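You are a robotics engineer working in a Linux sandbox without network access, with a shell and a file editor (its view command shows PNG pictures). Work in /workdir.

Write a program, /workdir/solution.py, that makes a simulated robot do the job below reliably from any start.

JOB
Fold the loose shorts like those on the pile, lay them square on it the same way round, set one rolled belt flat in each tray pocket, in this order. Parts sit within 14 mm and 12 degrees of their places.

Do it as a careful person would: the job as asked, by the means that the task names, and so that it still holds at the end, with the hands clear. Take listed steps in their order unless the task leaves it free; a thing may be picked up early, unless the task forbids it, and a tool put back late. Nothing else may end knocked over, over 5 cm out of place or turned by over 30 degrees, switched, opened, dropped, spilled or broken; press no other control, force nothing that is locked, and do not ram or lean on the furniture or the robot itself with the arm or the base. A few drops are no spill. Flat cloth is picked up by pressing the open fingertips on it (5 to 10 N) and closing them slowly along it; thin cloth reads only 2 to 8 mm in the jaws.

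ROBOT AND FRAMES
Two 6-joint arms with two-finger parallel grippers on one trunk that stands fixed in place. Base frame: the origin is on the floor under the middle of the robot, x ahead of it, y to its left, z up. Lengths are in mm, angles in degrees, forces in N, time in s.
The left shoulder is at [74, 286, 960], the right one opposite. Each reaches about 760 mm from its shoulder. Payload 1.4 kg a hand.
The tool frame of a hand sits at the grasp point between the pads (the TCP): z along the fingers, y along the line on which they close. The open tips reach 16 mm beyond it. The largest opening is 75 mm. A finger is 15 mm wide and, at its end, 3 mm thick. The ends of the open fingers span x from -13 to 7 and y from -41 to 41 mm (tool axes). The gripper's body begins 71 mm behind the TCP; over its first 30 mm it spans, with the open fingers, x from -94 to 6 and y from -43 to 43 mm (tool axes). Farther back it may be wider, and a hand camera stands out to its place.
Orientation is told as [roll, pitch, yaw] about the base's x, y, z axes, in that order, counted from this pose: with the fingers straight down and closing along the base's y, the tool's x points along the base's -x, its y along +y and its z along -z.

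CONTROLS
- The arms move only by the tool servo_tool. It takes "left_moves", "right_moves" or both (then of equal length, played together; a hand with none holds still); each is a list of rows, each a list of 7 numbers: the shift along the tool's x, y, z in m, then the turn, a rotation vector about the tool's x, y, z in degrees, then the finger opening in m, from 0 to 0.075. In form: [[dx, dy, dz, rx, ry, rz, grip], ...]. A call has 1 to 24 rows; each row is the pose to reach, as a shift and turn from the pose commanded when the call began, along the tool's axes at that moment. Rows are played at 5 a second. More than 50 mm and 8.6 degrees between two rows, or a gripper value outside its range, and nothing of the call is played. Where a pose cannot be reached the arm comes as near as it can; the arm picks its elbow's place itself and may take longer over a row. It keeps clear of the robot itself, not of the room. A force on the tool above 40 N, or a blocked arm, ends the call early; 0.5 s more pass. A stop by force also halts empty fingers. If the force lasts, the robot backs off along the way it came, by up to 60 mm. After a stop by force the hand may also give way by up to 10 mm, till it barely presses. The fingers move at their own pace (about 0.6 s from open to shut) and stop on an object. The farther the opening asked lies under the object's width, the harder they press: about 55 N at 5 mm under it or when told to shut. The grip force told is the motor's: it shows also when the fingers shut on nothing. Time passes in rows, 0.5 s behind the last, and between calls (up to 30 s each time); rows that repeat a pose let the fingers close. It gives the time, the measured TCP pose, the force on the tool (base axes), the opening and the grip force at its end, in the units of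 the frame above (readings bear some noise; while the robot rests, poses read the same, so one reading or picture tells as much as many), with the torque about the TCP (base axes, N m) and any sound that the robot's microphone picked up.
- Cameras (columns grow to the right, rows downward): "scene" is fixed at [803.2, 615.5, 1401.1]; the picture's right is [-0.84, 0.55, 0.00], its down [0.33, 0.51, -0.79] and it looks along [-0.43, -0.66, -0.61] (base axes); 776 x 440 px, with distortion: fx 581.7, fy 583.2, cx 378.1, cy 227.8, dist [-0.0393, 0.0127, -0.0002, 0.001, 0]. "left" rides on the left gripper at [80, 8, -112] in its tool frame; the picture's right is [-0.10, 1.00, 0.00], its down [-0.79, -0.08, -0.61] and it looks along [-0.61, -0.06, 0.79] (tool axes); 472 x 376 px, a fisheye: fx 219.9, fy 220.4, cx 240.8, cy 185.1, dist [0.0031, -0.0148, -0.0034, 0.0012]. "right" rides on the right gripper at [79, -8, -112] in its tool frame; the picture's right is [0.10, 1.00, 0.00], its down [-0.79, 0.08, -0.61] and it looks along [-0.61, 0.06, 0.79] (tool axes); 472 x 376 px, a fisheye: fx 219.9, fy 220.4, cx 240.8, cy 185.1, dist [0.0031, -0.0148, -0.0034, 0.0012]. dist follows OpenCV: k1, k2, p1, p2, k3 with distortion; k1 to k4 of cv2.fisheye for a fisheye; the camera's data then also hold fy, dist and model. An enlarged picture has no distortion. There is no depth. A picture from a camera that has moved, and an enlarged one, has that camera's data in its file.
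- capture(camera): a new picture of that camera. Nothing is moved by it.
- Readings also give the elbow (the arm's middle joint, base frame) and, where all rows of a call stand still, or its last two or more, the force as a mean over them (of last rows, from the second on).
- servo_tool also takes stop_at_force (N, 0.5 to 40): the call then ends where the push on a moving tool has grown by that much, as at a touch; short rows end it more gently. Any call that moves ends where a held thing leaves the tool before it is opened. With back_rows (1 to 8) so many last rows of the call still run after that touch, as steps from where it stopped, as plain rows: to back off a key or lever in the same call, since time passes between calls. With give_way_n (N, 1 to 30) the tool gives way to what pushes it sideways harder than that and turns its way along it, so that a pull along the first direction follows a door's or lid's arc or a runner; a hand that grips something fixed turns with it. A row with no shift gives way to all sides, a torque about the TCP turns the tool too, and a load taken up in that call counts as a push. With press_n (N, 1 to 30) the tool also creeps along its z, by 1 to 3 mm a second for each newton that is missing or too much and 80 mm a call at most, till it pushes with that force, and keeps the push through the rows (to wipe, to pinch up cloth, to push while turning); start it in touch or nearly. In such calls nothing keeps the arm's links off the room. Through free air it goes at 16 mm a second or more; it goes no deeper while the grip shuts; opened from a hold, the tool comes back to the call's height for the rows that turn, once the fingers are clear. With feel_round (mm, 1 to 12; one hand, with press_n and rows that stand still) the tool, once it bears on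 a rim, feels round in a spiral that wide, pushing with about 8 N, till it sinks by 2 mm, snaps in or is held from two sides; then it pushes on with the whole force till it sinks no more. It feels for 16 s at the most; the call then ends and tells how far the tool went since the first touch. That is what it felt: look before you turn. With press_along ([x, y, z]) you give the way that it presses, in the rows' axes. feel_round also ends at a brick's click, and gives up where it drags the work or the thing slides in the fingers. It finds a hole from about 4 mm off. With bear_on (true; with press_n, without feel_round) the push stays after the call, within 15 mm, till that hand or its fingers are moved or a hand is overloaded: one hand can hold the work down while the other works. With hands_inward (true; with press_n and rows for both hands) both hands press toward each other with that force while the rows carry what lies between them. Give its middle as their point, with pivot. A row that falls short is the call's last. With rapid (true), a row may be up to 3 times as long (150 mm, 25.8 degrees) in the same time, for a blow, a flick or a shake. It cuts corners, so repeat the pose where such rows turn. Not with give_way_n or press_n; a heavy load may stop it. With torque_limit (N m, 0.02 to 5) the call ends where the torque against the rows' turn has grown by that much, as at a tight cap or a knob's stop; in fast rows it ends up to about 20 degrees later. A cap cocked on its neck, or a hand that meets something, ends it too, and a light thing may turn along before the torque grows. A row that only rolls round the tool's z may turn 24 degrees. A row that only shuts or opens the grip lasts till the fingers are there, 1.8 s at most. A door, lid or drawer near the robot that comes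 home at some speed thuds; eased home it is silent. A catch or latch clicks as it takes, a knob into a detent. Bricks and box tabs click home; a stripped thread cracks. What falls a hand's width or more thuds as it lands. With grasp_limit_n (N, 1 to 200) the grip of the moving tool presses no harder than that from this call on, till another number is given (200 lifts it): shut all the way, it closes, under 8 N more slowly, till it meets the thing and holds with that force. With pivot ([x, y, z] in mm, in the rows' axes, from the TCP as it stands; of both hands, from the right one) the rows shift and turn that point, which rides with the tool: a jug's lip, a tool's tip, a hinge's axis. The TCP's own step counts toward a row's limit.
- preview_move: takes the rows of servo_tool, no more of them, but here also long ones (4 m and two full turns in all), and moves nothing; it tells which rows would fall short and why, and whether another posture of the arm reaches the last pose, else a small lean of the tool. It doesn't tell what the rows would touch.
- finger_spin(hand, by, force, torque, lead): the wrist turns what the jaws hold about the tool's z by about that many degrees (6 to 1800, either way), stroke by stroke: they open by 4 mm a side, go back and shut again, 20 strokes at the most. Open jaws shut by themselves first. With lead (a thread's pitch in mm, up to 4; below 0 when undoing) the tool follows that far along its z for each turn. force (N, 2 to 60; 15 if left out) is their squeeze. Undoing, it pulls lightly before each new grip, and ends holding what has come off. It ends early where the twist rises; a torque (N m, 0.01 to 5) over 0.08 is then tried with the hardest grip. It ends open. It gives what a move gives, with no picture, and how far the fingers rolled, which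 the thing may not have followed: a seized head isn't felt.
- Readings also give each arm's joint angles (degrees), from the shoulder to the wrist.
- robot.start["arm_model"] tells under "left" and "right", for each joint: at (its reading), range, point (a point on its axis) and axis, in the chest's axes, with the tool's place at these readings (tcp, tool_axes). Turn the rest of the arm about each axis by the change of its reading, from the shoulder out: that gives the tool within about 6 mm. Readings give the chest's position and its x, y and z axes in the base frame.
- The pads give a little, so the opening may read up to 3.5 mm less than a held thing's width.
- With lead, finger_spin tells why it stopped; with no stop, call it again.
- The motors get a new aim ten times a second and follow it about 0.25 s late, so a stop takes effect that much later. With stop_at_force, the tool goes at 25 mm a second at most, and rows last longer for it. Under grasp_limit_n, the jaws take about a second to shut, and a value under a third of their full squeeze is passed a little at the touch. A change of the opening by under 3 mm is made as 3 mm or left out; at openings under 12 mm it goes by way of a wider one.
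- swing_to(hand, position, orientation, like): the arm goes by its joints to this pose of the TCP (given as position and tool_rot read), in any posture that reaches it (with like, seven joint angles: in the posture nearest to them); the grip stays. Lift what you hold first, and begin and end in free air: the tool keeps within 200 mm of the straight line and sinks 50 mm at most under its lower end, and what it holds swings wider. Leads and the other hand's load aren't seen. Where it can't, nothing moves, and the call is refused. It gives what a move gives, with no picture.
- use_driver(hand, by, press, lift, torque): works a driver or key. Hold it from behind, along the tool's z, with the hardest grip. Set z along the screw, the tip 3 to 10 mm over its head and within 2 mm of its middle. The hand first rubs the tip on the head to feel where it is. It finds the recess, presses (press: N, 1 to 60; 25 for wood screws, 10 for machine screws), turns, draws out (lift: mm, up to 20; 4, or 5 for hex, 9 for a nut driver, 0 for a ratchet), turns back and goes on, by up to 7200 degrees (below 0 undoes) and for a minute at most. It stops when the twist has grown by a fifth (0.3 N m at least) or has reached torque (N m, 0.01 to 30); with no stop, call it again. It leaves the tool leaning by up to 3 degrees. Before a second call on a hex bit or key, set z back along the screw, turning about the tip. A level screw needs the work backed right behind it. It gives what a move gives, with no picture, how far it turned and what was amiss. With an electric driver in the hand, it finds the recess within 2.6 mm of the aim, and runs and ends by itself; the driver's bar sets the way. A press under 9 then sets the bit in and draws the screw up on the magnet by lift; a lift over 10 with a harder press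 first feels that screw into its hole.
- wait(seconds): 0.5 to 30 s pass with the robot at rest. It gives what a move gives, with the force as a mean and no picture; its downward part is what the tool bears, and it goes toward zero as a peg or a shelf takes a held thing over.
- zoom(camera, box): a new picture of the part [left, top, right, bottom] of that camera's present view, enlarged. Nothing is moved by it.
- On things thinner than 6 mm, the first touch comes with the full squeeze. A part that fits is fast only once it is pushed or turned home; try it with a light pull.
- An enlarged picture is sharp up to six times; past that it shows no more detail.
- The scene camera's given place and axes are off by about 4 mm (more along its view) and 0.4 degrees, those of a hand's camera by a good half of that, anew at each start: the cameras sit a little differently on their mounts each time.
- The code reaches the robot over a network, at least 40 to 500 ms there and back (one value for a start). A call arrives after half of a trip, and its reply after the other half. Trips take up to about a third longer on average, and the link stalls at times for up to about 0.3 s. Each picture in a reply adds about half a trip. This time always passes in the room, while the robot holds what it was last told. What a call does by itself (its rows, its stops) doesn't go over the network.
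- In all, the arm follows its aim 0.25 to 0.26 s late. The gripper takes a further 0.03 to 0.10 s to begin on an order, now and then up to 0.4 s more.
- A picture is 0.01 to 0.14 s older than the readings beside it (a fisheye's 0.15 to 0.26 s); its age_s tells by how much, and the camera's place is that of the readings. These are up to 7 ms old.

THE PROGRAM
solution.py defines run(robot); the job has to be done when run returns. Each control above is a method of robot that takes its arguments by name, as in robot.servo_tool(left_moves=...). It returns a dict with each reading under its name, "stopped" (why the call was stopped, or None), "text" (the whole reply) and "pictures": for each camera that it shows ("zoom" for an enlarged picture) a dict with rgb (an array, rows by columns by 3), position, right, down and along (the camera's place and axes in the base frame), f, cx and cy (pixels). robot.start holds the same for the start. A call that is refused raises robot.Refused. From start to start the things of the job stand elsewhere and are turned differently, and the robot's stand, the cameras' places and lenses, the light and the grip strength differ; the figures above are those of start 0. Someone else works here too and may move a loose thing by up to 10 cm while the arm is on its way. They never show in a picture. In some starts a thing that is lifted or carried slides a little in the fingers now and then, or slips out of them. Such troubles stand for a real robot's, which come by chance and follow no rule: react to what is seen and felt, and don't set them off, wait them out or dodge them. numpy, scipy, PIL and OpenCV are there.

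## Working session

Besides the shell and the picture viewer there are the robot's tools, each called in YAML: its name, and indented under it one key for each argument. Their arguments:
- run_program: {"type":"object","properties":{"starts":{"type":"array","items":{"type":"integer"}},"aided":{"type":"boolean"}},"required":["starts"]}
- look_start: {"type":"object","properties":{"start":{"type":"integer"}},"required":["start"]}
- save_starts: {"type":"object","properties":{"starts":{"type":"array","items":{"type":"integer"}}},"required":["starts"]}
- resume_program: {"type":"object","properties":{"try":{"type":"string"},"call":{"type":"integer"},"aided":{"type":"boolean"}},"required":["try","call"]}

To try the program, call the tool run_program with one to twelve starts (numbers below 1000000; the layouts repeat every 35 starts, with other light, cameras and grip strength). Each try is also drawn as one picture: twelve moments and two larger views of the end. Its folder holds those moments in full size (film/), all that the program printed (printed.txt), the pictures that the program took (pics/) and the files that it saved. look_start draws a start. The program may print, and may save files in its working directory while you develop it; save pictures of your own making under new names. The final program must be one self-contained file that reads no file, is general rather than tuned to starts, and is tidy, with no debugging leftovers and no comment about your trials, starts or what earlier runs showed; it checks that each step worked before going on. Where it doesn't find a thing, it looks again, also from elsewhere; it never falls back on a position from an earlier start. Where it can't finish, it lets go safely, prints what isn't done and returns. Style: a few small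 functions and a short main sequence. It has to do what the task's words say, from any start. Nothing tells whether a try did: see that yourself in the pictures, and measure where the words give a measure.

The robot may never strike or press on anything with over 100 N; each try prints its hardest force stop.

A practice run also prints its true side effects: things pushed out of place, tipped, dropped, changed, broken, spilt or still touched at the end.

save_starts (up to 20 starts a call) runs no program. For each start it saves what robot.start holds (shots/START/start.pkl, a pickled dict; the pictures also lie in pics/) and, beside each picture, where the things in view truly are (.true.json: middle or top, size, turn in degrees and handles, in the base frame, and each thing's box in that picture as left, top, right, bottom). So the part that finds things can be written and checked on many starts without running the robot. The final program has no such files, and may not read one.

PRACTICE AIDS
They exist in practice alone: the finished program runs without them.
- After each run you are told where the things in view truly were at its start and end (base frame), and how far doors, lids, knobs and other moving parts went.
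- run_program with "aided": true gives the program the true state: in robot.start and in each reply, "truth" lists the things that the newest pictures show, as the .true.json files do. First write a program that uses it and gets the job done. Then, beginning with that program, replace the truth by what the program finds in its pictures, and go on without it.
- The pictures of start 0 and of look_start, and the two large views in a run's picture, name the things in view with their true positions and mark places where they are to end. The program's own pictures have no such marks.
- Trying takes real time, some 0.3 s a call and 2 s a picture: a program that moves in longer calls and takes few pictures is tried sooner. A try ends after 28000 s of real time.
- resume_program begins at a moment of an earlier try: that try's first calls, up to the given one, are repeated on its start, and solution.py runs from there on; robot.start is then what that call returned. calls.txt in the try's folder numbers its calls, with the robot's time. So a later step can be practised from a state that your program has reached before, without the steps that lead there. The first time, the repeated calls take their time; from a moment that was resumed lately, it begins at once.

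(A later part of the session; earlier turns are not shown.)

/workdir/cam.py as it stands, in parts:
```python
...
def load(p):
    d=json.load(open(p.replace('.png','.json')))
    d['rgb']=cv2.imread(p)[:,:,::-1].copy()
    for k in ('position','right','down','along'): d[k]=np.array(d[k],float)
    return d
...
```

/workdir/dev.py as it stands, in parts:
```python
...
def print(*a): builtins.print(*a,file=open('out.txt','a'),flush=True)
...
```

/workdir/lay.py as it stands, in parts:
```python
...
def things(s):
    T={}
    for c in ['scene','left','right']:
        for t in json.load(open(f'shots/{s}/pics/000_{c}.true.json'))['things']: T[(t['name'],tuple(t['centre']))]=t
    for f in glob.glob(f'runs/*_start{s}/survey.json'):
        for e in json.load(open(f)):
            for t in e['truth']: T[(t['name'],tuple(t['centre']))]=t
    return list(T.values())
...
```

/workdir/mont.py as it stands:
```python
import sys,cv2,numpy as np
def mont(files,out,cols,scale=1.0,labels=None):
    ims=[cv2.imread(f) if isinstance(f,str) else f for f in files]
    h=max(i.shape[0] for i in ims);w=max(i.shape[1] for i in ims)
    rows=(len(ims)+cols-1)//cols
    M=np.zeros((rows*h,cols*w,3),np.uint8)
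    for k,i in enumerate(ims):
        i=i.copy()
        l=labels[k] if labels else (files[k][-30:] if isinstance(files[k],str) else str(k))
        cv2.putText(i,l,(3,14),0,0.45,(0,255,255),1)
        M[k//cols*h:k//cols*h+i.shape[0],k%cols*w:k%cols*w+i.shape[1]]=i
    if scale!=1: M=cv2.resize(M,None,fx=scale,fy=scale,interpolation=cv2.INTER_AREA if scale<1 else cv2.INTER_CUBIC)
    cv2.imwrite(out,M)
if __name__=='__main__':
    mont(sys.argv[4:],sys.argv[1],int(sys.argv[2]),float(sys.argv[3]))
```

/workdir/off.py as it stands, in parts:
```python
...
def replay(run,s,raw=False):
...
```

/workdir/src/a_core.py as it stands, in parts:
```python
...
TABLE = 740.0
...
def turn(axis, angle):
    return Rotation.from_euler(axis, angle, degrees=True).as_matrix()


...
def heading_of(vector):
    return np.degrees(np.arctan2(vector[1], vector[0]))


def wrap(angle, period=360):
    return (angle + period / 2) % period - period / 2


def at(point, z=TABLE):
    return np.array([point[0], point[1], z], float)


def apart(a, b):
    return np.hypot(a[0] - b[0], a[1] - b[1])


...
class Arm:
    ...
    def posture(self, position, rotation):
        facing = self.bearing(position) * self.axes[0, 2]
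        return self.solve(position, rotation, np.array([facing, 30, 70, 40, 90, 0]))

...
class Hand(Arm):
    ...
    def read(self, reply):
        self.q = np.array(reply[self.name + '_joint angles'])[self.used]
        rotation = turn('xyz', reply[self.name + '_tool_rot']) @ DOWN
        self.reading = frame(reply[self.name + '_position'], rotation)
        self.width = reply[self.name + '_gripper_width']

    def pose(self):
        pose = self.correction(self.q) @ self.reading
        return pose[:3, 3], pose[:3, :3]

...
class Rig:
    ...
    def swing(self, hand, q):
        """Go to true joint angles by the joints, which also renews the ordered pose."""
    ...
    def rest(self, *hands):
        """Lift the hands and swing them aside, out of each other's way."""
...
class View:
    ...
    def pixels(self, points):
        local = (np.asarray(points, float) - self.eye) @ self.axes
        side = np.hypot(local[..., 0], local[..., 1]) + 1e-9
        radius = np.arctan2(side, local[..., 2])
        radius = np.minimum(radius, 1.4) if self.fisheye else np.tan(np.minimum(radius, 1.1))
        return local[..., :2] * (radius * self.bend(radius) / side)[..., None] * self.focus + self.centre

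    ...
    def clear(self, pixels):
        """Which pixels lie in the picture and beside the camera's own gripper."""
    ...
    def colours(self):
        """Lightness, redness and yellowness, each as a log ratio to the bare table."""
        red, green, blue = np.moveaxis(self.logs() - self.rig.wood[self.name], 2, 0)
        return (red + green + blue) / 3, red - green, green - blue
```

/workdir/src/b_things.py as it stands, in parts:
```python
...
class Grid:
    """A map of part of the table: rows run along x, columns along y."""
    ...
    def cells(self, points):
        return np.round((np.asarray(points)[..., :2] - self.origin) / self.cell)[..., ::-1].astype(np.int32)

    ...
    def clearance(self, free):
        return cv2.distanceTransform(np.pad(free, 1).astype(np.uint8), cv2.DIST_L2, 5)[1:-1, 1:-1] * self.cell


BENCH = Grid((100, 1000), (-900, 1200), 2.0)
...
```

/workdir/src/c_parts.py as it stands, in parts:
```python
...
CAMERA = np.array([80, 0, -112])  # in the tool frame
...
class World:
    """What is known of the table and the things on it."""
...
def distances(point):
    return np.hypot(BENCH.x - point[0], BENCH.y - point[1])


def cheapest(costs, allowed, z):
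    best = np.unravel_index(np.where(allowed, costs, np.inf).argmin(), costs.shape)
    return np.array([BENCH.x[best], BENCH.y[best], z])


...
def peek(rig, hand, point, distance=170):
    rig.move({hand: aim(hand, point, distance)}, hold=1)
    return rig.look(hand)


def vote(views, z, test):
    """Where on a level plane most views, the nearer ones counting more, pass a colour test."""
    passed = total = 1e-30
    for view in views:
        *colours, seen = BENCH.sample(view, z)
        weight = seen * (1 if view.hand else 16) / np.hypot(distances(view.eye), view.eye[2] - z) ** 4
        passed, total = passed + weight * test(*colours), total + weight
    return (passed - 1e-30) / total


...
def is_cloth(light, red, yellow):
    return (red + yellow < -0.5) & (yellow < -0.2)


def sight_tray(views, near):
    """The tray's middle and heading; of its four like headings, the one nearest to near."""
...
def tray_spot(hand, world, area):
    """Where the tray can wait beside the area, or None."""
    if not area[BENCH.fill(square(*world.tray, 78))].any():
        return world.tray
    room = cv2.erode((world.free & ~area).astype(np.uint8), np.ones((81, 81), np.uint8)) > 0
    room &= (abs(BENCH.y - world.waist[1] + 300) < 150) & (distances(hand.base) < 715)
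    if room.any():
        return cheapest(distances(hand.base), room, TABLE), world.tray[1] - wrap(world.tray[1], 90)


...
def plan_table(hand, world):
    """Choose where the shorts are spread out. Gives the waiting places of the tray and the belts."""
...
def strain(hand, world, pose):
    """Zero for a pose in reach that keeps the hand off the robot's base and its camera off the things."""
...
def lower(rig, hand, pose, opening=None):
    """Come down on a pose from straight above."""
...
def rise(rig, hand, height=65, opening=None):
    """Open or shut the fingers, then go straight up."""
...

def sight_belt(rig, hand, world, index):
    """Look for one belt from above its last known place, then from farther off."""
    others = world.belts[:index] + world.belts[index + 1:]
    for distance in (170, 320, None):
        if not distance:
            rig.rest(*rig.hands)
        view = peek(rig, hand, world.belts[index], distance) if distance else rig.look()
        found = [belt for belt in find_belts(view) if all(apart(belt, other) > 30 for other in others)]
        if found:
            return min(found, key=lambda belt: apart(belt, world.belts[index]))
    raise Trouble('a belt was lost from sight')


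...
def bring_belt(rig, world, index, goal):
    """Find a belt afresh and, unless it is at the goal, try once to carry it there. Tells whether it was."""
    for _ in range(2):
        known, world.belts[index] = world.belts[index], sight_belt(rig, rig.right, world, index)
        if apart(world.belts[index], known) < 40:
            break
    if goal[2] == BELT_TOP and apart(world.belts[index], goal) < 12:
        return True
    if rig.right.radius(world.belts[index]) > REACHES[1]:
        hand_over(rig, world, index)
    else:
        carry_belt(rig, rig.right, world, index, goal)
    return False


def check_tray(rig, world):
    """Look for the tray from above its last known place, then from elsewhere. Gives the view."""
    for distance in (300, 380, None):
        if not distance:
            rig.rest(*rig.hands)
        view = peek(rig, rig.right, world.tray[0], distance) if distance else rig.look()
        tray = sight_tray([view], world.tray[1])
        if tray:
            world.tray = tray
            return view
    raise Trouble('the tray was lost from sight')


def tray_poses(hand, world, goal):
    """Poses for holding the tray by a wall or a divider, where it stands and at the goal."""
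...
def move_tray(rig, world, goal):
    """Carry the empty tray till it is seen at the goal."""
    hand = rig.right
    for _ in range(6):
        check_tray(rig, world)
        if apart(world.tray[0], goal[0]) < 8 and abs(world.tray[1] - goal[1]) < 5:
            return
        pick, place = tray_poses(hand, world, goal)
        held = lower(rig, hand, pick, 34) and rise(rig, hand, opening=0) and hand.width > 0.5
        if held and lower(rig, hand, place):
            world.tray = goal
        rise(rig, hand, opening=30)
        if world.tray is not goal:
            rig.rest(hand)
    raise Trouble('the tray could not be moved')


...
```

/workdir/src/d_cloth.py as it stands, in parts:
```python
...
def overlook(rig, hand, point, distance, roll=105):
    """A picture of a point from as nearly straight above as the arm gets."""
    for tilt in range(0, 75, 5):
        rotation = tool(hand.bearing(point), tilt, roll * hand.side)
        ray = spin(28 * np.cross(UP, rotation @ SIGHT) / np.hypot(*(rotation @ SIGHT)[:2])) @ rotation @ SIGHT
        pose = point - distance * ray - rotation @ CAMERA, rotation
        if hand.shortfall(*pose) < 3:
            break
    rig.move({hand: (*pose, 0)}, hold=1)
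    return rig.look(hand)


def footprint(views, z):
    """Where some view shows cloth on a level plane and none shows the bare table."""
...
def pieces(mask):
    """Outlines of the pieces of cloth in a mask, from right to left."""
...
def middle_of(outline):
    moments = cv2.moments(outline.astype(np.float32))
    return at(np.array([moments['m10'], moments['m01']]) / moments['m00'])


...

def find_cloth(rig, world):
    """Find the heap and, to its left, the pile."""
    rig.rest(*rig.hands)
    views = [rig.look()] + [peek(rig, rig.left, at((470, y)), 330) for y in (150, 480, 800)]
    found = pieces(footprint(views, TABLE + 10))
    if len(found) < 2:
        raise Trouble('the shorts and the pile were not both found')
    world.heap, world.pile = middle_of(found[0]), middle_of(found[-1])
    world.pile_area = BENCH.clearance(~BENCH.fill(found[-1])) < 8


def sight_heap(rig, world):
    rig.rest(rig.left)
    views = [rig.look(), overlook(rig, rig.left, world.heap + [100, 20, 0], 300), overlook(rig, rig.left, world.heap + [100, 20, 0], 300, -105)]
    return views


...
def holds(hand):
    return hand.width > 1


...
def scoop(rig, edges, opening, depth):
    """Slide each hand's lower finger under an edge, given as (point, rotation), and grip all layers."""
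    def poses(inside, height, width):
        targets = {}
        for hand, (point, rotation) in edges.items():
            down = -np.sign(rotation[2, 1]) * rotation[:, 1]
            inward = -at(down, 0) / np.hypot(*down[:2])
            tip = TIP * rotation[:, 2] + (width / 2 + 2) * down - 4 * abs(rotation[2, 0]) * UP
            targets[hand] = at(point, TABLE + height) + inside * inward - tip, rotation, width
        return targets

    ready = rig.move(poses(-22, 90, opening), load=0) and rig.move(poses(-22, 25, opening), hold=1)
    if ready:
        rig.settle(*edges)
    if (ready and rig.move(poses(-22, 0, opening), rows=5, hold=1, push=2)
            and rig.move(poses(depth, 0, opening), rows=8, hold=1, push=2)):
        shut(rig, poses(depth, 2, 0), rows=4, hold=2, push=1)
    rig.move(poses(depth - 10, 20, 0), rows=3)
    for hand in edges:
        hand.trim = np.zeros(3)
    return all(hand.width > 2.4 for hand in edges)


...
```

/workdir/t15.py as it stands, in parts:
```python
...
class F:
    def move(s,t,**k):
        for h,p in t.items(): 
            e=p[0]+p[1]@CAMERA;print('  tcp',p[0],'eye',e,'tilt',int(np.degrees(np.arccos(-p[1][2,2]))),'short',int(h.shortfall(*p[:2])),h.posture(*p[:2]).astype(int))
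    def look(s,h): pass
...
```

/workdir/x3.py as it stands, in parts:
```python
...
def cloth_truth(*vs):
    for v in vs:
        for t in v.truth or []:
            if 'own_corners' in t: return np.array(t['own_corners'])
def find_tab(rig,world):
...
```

View /workdir/v/a.png

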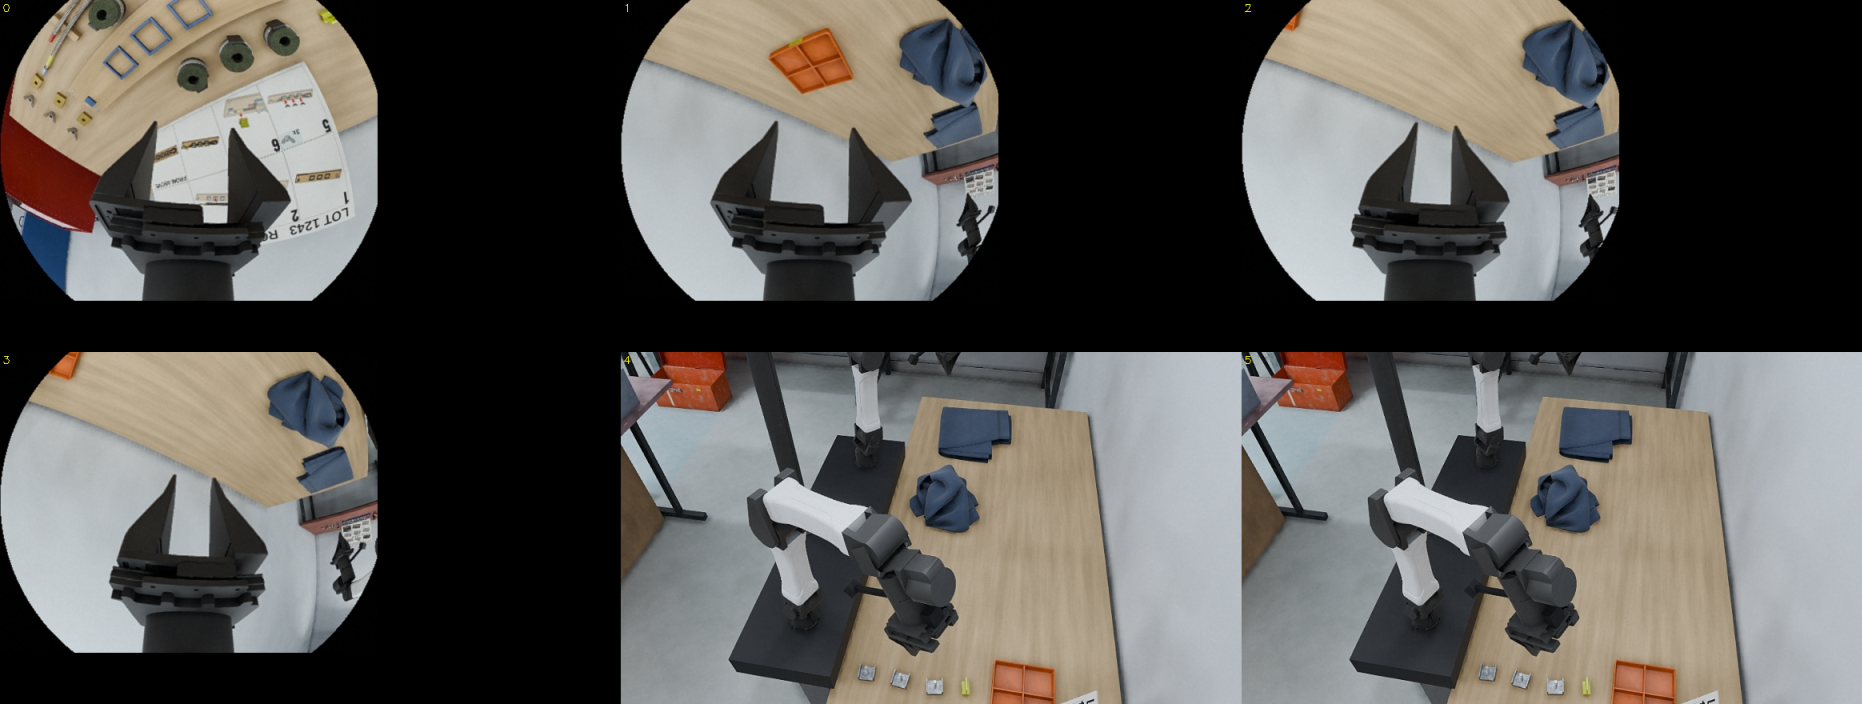

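```bash
cd /workdir; python3 - <<'E'
from off import *
rig,V=replay('060',2)
S=pickle.load(open('runs/060_start2/states.pkl','rb'));st=pickle.loads(S[-1][2]);w=World();w.__dict__.update(st['world'])
spot,spots=plan_table(rig.right,w);print(spot,spots,w.tray,w.waist)
for i,g in spots.items(): w.belts[i]=g
w.tray=sight_tray([V[-5]],w.tray[1])
for p in tray_poses(rig.right,w,spot): print(p[0],p[1][:,2],np.degrees(np.arccos(-p[1][2,2])),p[0]+p[1]@CAMERA,strain(rig.right,w,p),rig.right.posture(*p))
import lay
for t in lay.things(2):
    if 'leaf' in t['name'] or 'tag' in t['name']: print(t)
E
ls runs/060_start2/film
```

```text
(array([ 612., -350.,  740.]), np.float64(0.0)) {3: array([ 468., -474.,  776.]), 2: array([ 462., -556.,  776.]), 1: array([ 280., -672.,  776.]), 0: array([ 460., -638.,  776.])} (array([595.56,  76.32, 751.  ]), np.float64(-22.611886212976152)) [680.   0. 740.]
[526.33  24.85 765.77] [ 0.39 -0.16 -0.91] 24.999999999999957 [415.35  70.06 833.47] 0 [ 37.48  78.39  27.09  59.57 111.32  56.76]
[ 567.24 -423.    765.77] [ 0.42  0.   -0.91] 24.99999999999999 [ 447.4  -423.    833.47] 0 [-14.26  54.99  74.47  26.22  84.03 -12.97]
{'name': 'lot tag', 'centre': [465.0, -360.0, 759.0], 'size': [32.0, 18.0, 39.0], 'yaw': -82.0, 'tilt': 0, 'foot_top_z': [740.0, 778.0]}
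00_0s.png
01_13s.png
02_33s.png
03_58s.png
04_79s.png
05_112s.png
06_132s.png
07_157s.png
08_185s.png
09_234s.png
10_277s.png
11_284s.png
```

```bash
cd /workdir; python3 - <<'E'
s=open('src/c_parts.py').read()
s=s.replace('''def vote(views, z, test):''','''def search(rig, point, distances):
    """Views of a point from the right hand, then of the table from the scene camera and from the hand."""
    for distance in distances:
        yield peek(rig, rig.right, point, distance)
    rig.rest(*rig.hands)
    yield rig.look()
    for y in (-500, -300, -100, 100):
        yield peek(rig, rig.right, at((520, y)), 330)


def vote(views, z, test):''')
s=s.replace('''    for distance in (170, 320, None):
        if not distance:
            rig.rest(*rig.hands)
        view = peek(rig, hand, world.belts[index], distance) if distance else rig.look()
''','''    for view in search(rig, world.belts[index], (170, 320)):
''').replace('def sight_belt(rig, hand, world, index)','def sight_belt(rig, world, index)').replace('sight_belt(rig, rig.right, world, index)','sight_belt(rig, world, index)')
s=s.replace('''    for distance in (300, 380, None):
        if not distance:
            rig.rest(*rig.hands)
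        view = peek(rig, rig.right, world.tray[0], distance) if distance else rig.look()
''','''    for view in search(rig, world.tray[0], (300, 380)):
''')
s=s.replace('''        held = lower(rig, hand, pick, 34) and rise(rig, hand, opening=0) and hand.width > 0.5
        if held and lower(rig, hand, place):
            world.tray = goal
        rise(rig, hand, opening=30)
        if world.tray is not goal:
            rig.rest(hand)
''','''        held = lower(rig, hand, pick, 34) and rise(rig, hand, opening=0) and hand.width > 0.5
        if held:
            held = lower(rig, hand, place)
            world.tray = at(goal[0] + hand.pose()[0] - place[0]), goal[1]
        rise(rig, hand, opening=30)
        if not held:
            rig.rest(hand)
''')
s=s.replace('''        return cheapest(distances(hand.base), room, TABLE), world.tray[1] - wrap(world.tray[1], 90)''','''        costs = distances(hand.base) - 5 * np.minimum(BENCH.clearance(room), 16)
        return cheapest(costs, room, TABLE), world.tray[1] - wrap(world.tray[1], 90)''')
open('src/c_parts.py','w').write(s)
s=open('src/d_cloth.py').read()
s=s.replace('''    rig.move({hand: (*pose, 0)}, hold=1)
    return rig.look(hand)''','''    rig.move({hand: (at(hand.goal[0], max(hand.goal[0][2], 930)), None, 0)})
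    rig.swing(hand, hand.posture(*pose))
    return rig.look(hand)''')
s=s.replace("return hand.width > 1\n","return 1 < hand.width < 15\n").replace("all(hand.width > 2.4 for hand in edges)","all(2.4 < hand.width < 20 for hand in edges)")
open('src/d_cloth.py','w').write(s)
E
cat > t16.py <<'E'
from off import *
ims=[]
for s in (5,0,14,30,18):
    rig,V=replay('060',s);H=[v for v in V if 'sight_heap' in v.e['tag']];F=[v for v in V if 'find_cloth' in v.e['tag']]
    T=[t for v in H for t in v.truth if 'own_corners' in t][0];c=T['centre']
    G=Grid((c[0]-160,c[0]+160),(c[1]-160,c[1]+160),1.)
    for v in H+[None]:
        if v is None:
            m=footprint(H[:2],743);cc=BENCH.cells(np.dstack([G.x,G.y]));im=(np.dstack([m[cc[...,1],cc[...,0]]]*3)*200).astype(np.uint8)
        else:
            px=v.pixels(np.dstack([G.x,G.y,0*G.x+TABLE+2])).astype(np.float32)
            im=cv2.remap(v.rgb[...,::-1].copy(),px,None,cv2.INTER_CUBIC);im=(255*(im/255.)**.7).astype(np.uint8);print(s,v.eye,v.q)
        for k,q in enumerate(T['own_corners']): cv2.circle(im,tuple(map(int,G.cells(np.array(q)))),2,(0,0,255) if k==3 else (0,255,0),-1)
        ims.append(im[::-1,::-1].copy())
mont(ims,'v/a.png',4,.8)
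E
python3 t16.py
```

```text
5 [ 760.6  -566.97 1652.61] None
5 [ 603.68   96.86 1045.1 ] [ 34.   62.6  23.   73.9  93.4 -97.3]
5 [576.57 -22.13 956.64] [  39.8   81.2   31.4   80.6  169.5 -116. ]
0 [ 802.85  614.55 1401.94] None
0 [ 641.03  305.98 1036.94] [  11.6   60.8   25.5   80.1   90.7 -105.7]
0 [ 660.28  280.53 1057.98] [  14.1   67.2   24.3   79.8  126.6 -114.8]
14 [ 565.65 -518.89 1349.4 ] None
14 [ 569.63  541.5  1033.32] [-13.3  63.   27.1  72.2  90.8 -97.5]
14 [ 611.51  477.9  1048.83] [  -8.3   74.1   25.    73.8  144.9 -114.9]
30 [ 679.57  583.46 1684.49] None
30 [ 545.98  580.66 1044.44] [-18.2  58.3  34.9  65.4  90.1 -95.8]
30 [ 595.94  521.3  1050.24] [ -13.1   71.6   28.2   71.4  139.6 -114.9]
18 [ 667.71 -552.29 1565.72] None
18 [ 455.53  498.05 1039.76] [-10.5  33.1  74.3  74.3  88.9 -95.1]
18 [519.9  363.3  953.09] [   0.3   47.4   96.1   83.2  170.  -115.6]
```

View /workdir/v/a.png

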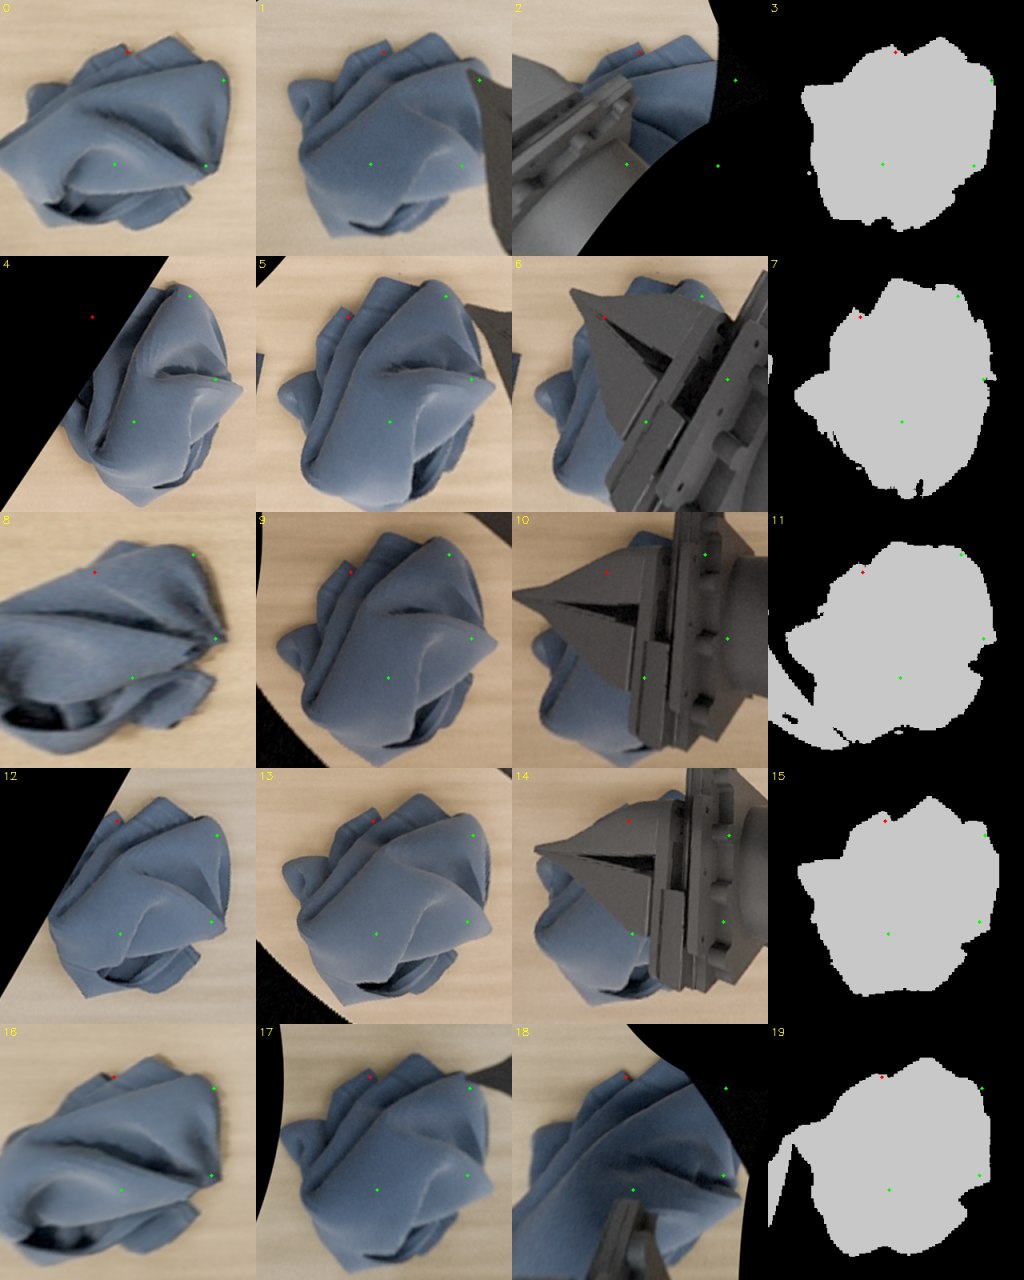

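```bash
cd /workdir; cat > t17.py <<'E'
from off import *
import matplotlib;matplotlib.use('Agg');import matplotlib.pyplot as plt
fig,ax=plt.subplots(5,2,figsize=(14,11),width_ratios=[1,3])
for i,s in enumerate((5,0,14,30,18)):
    rig,V=replay('060',s);H=[v for v in V if 'sight_heap' in v.e['tag']];v=H[1]
    T=[t for v in H for t in v.truth if 'own_corners' in t][0];c=np.array(T['own_corners']);rot=heading_of(c[3]-c[1])-heading_of(np.array([142,98]))
    m=vote([v],743,is_cloth)>.5;O=min(pieces(m),key=lambda o:apart(middle_of(o),T['centre']));M=middle_of(O)
    d=O-M[:2];r=np.hypot(*d.T);th=np.degrees(np.arctan2(d[:,1],d[:,0]))
    k=6;a=np.roll(O,k,0)-O;b=np.roll(O,-k,0)-O;bend=wrap(np.degrees(np.arctan2(b[:,1],b[:,0])-np.arctan2(-a[:,1],-a[:,0])))
    ax[i,0].plot(-O[:,1],O[:,0]);ax[i,0].plot(-c[3,1],c[3,0],'r.');ax[i,0].axis('equal')
    ax[i,1].plot(th-rot,r,'.',th-rot,bend,'.');ax[i,1].grid();ax[i,1].set_xlim(180,-180);print(s,M,rot,heading_of(c[3]-M)-rot,apart(c[3],M))
    l,rr,y=v.colours();print(np.percentile((rr+y)[v.clear(np.dstack(np.meshgrid(np.arange(472),np.arange(376))))],[5,15,30,50,70,85,95]))
plt.tight_layout();plt.savefig('v/a.png',dpi=80)
E
python3 t17.py
```

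```text
Traceback (most recent call last):
  File "/workdir/t17.py", line 2, in <module>
    import matplotlib;matplotlib.use('Agg');import matplotlib.pyplot as plt
    ^^^^^^^^^^^^^^^^^
ModuleNotFoundError: No module named 'matplotlib'
```

View /workdir/v/a.png

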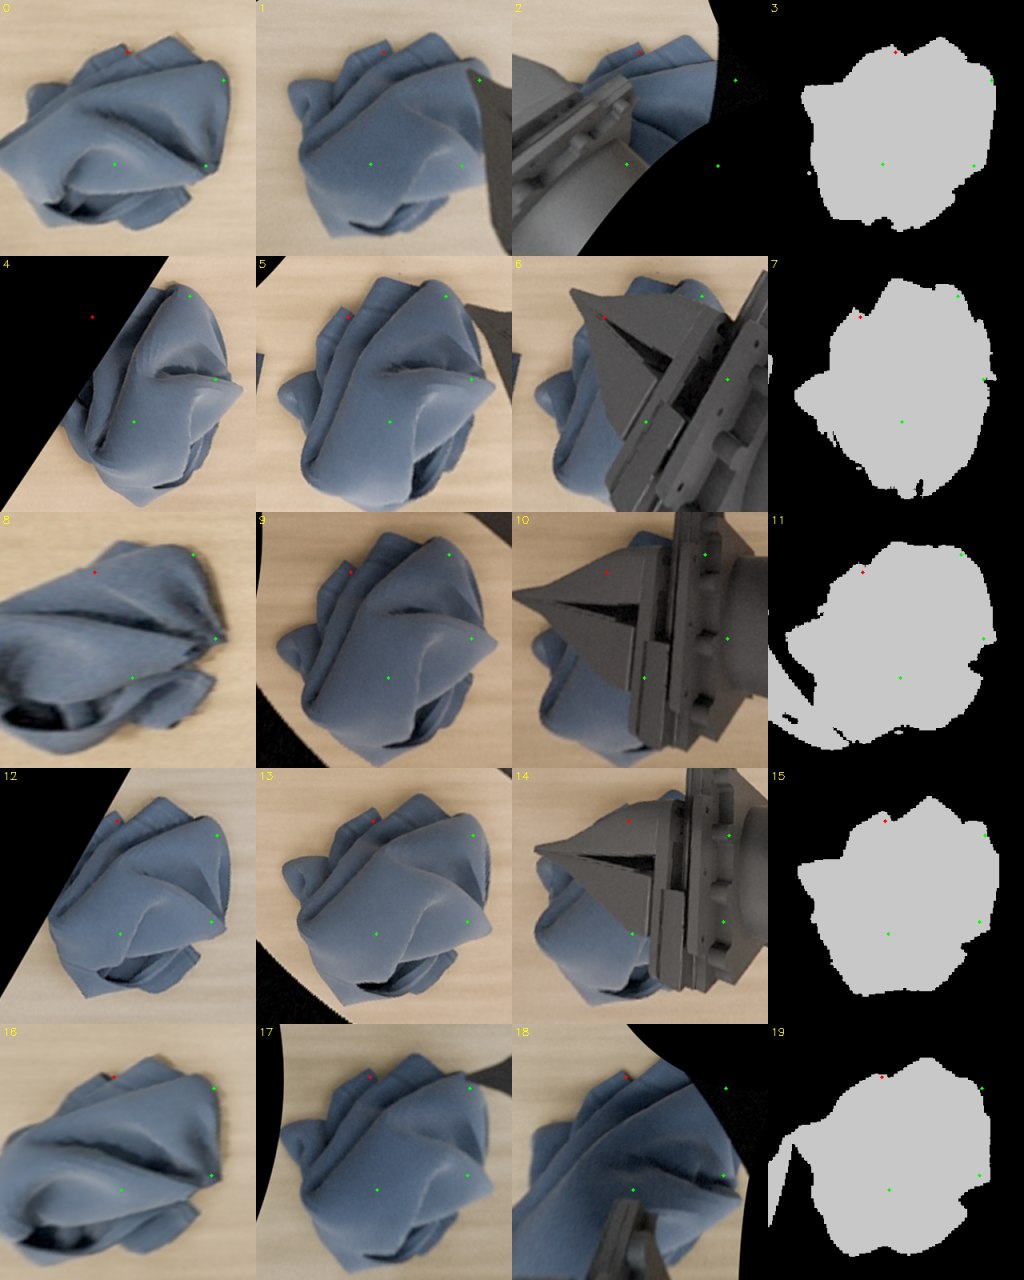

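```bash
cd /workdir; cat > t17.py <<'E'
from off import *
ims=[]
for i,s in enumerate((5,0,14,30,18)):
    rig,V=replay('060',s);H=[v for v in V if 'sight_heap' in v.e['tag']];v=H[1]
    T=[t for v in H for t in v.truth if 'own_corners' in t][0];c=np.array(T['own_corners']);rot=heading_of(c[3]-c[1])-heading_of(np.array([142,98]))
    m=vote([v],743,is_cloth)>.5;O=min(pieces(m),key=lambda o:apart(middle_of(o),T['centre']));M=middle_of(O)
    im=np.zeros((360,360,3),np.uint8);P=lambda p:np.round(180-1.2*((np.asarray(p)[...,:2]-M[:2])@turn('z',rot)[:2,:2])[...,::-1]).astype(np.int32)
    cv2.polylines(im,[P(O)],1,(255,255,255));cv2.circle(im,tuple(map(int,P(c[3]))),2,(0,0,255),-1)
    C=BENCH.cells(O);D=cv2.convexityDefects(C,cv2.convexHull(C,returnPoints=False))[:,0]
    print(s,M,int(rot),[(int(wrap(heading_of(O[k]-M[:2])-rot)),int(d/128),int(apart(O[a],O[b]))) for a,b,k,d in D if d/128>4])
    ims.append(im)
    l,rr,y=v.colours();print(np.percentile((rr+y)[v.clear(np.dstack(np.meshgrid(np.arange(472),np.arange(376))))],[5,15,30,50,70,85,95]))
mont(ims,'v/a.png',5,1)
E
python3 t17.py
```

```text
5 [480.62  51.26 740.  ] 0 [(-155, 12, 99), (-114, 28, 76), (-30, 31, 17), (40, 8, 32), (81, 9, 60), (152, 6, 34)]
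[-0.68 -0.36 -0.2   0.01  0.04  0.07  0.22]
0 [471.39 262.5  740.  ] 28 [(178, 36, 82), (-166, 5, 39), (-122, 8, 34), (30, 21, 92), (80, 20, 87)]
[-0.74 -0.62 -0.26  0.    0.03  0.06  0.13]
14 [483.62 478.52 740.  ] 26 [(-176, 4, 24), (-132, 13, 90), (-104, 9, 75), (-44, 12, 62), (-2, 17, 56), (44, 22, 92), (81, 16, 74), (123, 6, 70)]
[-0.79 -0.67 -0.33 -0.3   0.07  0.11  0.15]
30 [467.28 524.19 740.  ] 8 [(-175, 4, 28), (-140, 18, 48), (-62, 59, 40), (-30, 18, 11), (-5, 8, 34), (44, 17, 65), (79, 11, 59), (-179, 79, 65)]
[-0.7  -0.56 -0.26 -0.08  0.03  0.06  0.1 ]
18 [349.94 421.29 740.  ] 10 [(-134, 9, 79), (-104, 8, 76), (-51, 14, 70), (-4, 18, 56), (46, 24, 81), (83, 12, 82), (121, 5, 41)]
[-0.81 -0.61 -0.3  -0.05  0.04  0.07  0.14]
```

View /workdir/v/a.png

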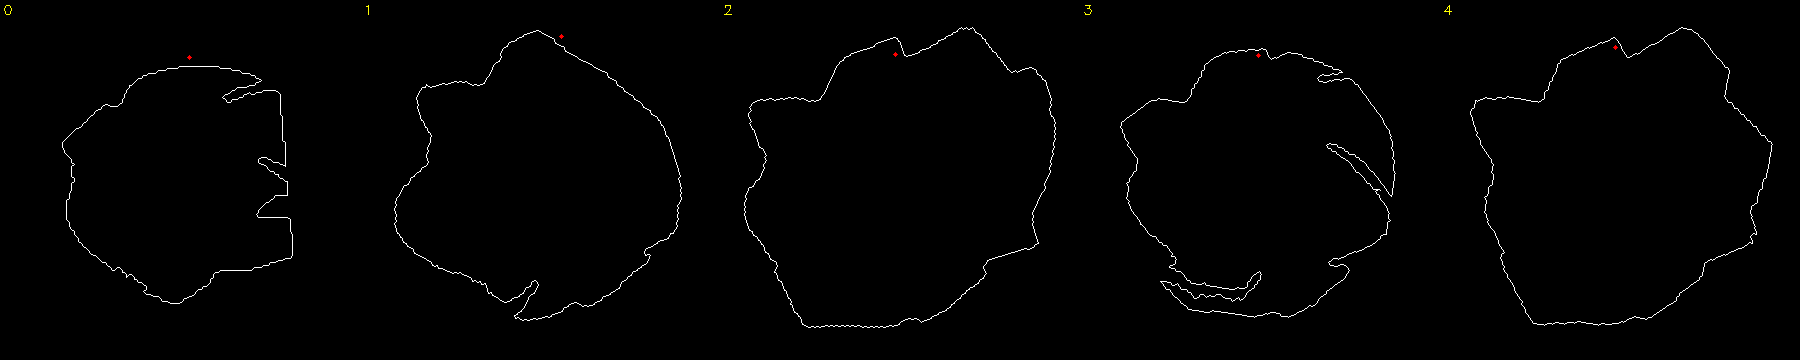

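```bash
cd /workdir; cat > t18.py <<'E'
from off import *
ims=[]
for i,s in enumerate((5,0,14,30,18)):
    rig,V=replay('060',s);H=[v for v in V if 'sight_heap' in v.e['tag']];B=[v for v in V if 'loose' in v.e['tag']]
    for v in [H[1]]:
        l,r,y=v.colours()
        cm=lambda a,lo,hi:cv2.applyColorMap(np.clip((a-lo)/(hi-lo)*255,0,255).astype(np.uint8),cv2.COLORMAP_JET)
        ims+=[v.rgb[...,::-1].copy(),cm(r,-.5,.1),cm(y,-.5,.1),cm(r+y,-.9,.1)]
        print(s,rig.wood['left']-rig.wood['left'].mean())
mont(ims,'v/a.png',4,.65)
E
python3 t18.py
```

```text
5 [ 0.1   0.01 -0.12]
0 [ 0.15  0.01 -0.16]
14 [ 0.2   0.02 -0.22]
30 [ 0.17  0.01 -0.18]
18 [ 0.11  0.02 -0.13]
```

View /workdir/v/a.png

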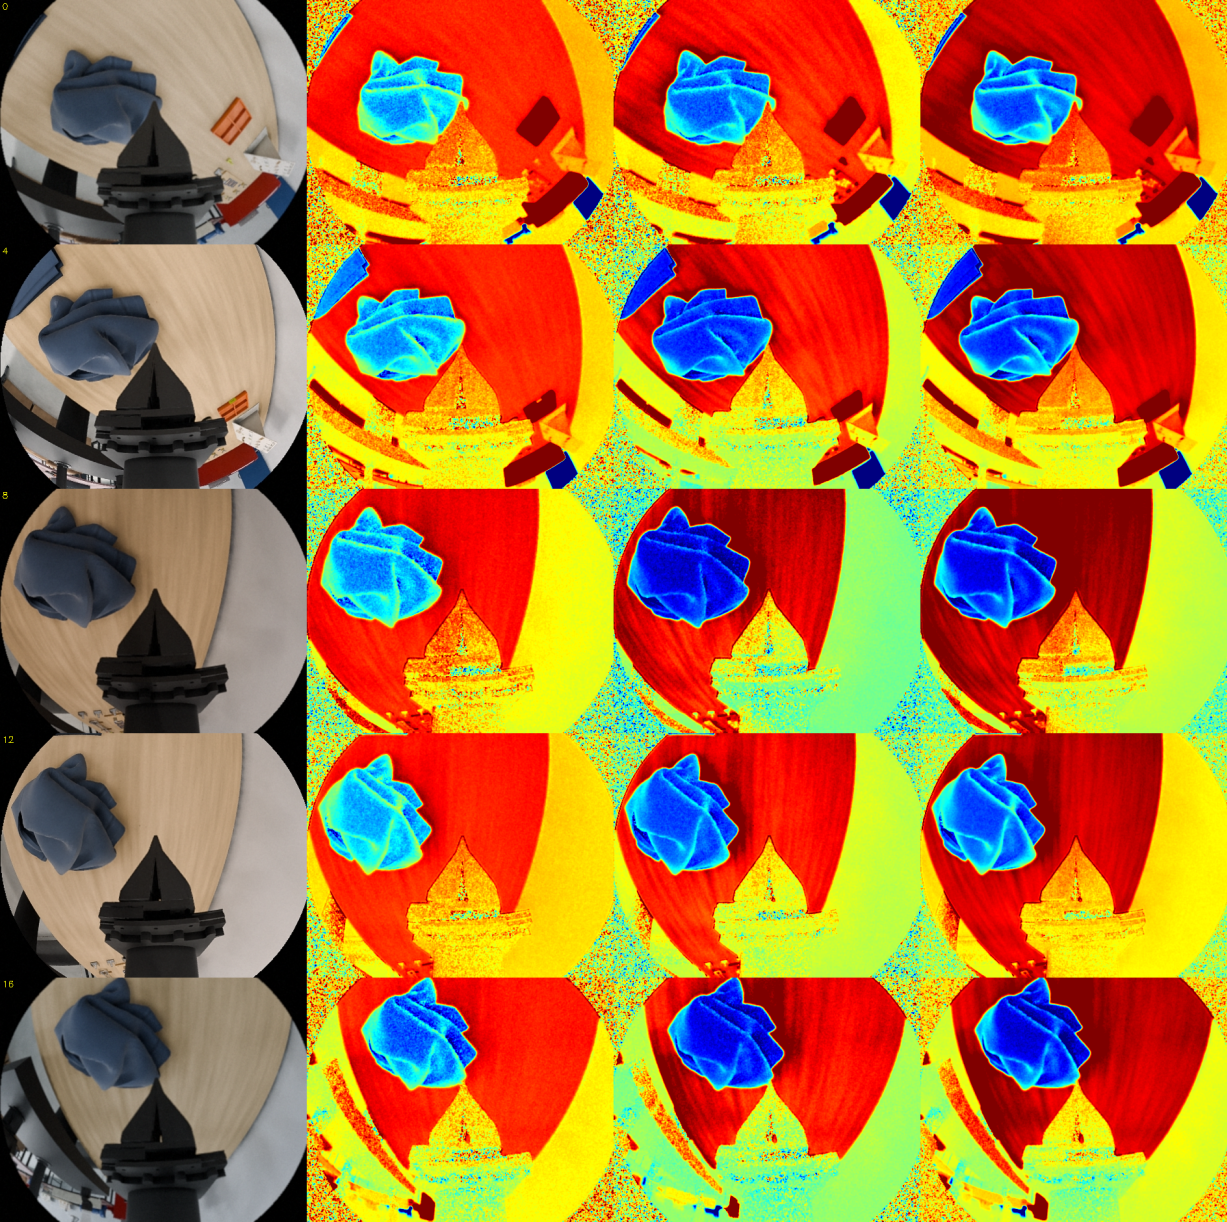

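```bash
cd /workdir; python3 - <<'E'
s=open('src/c_parts.py').read()
s=s.replace("return (red + yellow < -0.5) & (yellow < -0.2)","return (red + 0.14 * np.maximum(light, -0.7) < -0.24) & (yellow < -0.15)")
open('src/c_parts.py','w').write(s)
E
cat > t18.py <<'E'
from off import *
ims=[]
for i,s in enumerate((5,0,14,30,18,2)):
    rig,V=replay('060',s);H=[v for v in V if 'sight_heap' in v.e['tag']];F=[v for v in V if 'find_cloth' in v.e['tag']]
    for v in [V[0],(H or V)[1],F[2],F[3],V[-2]]:
        m=is_cloth(*v.colours());im=v.rgb[...,::-1].copy();im[m]=im[m]//2+np.uint8([0,0,127]);ims.append(cv2.resize(im,(472,376)))
mont(ims,'v/a.png',5,.7)
E
python3 t18.py
```

```text
(no output)
```

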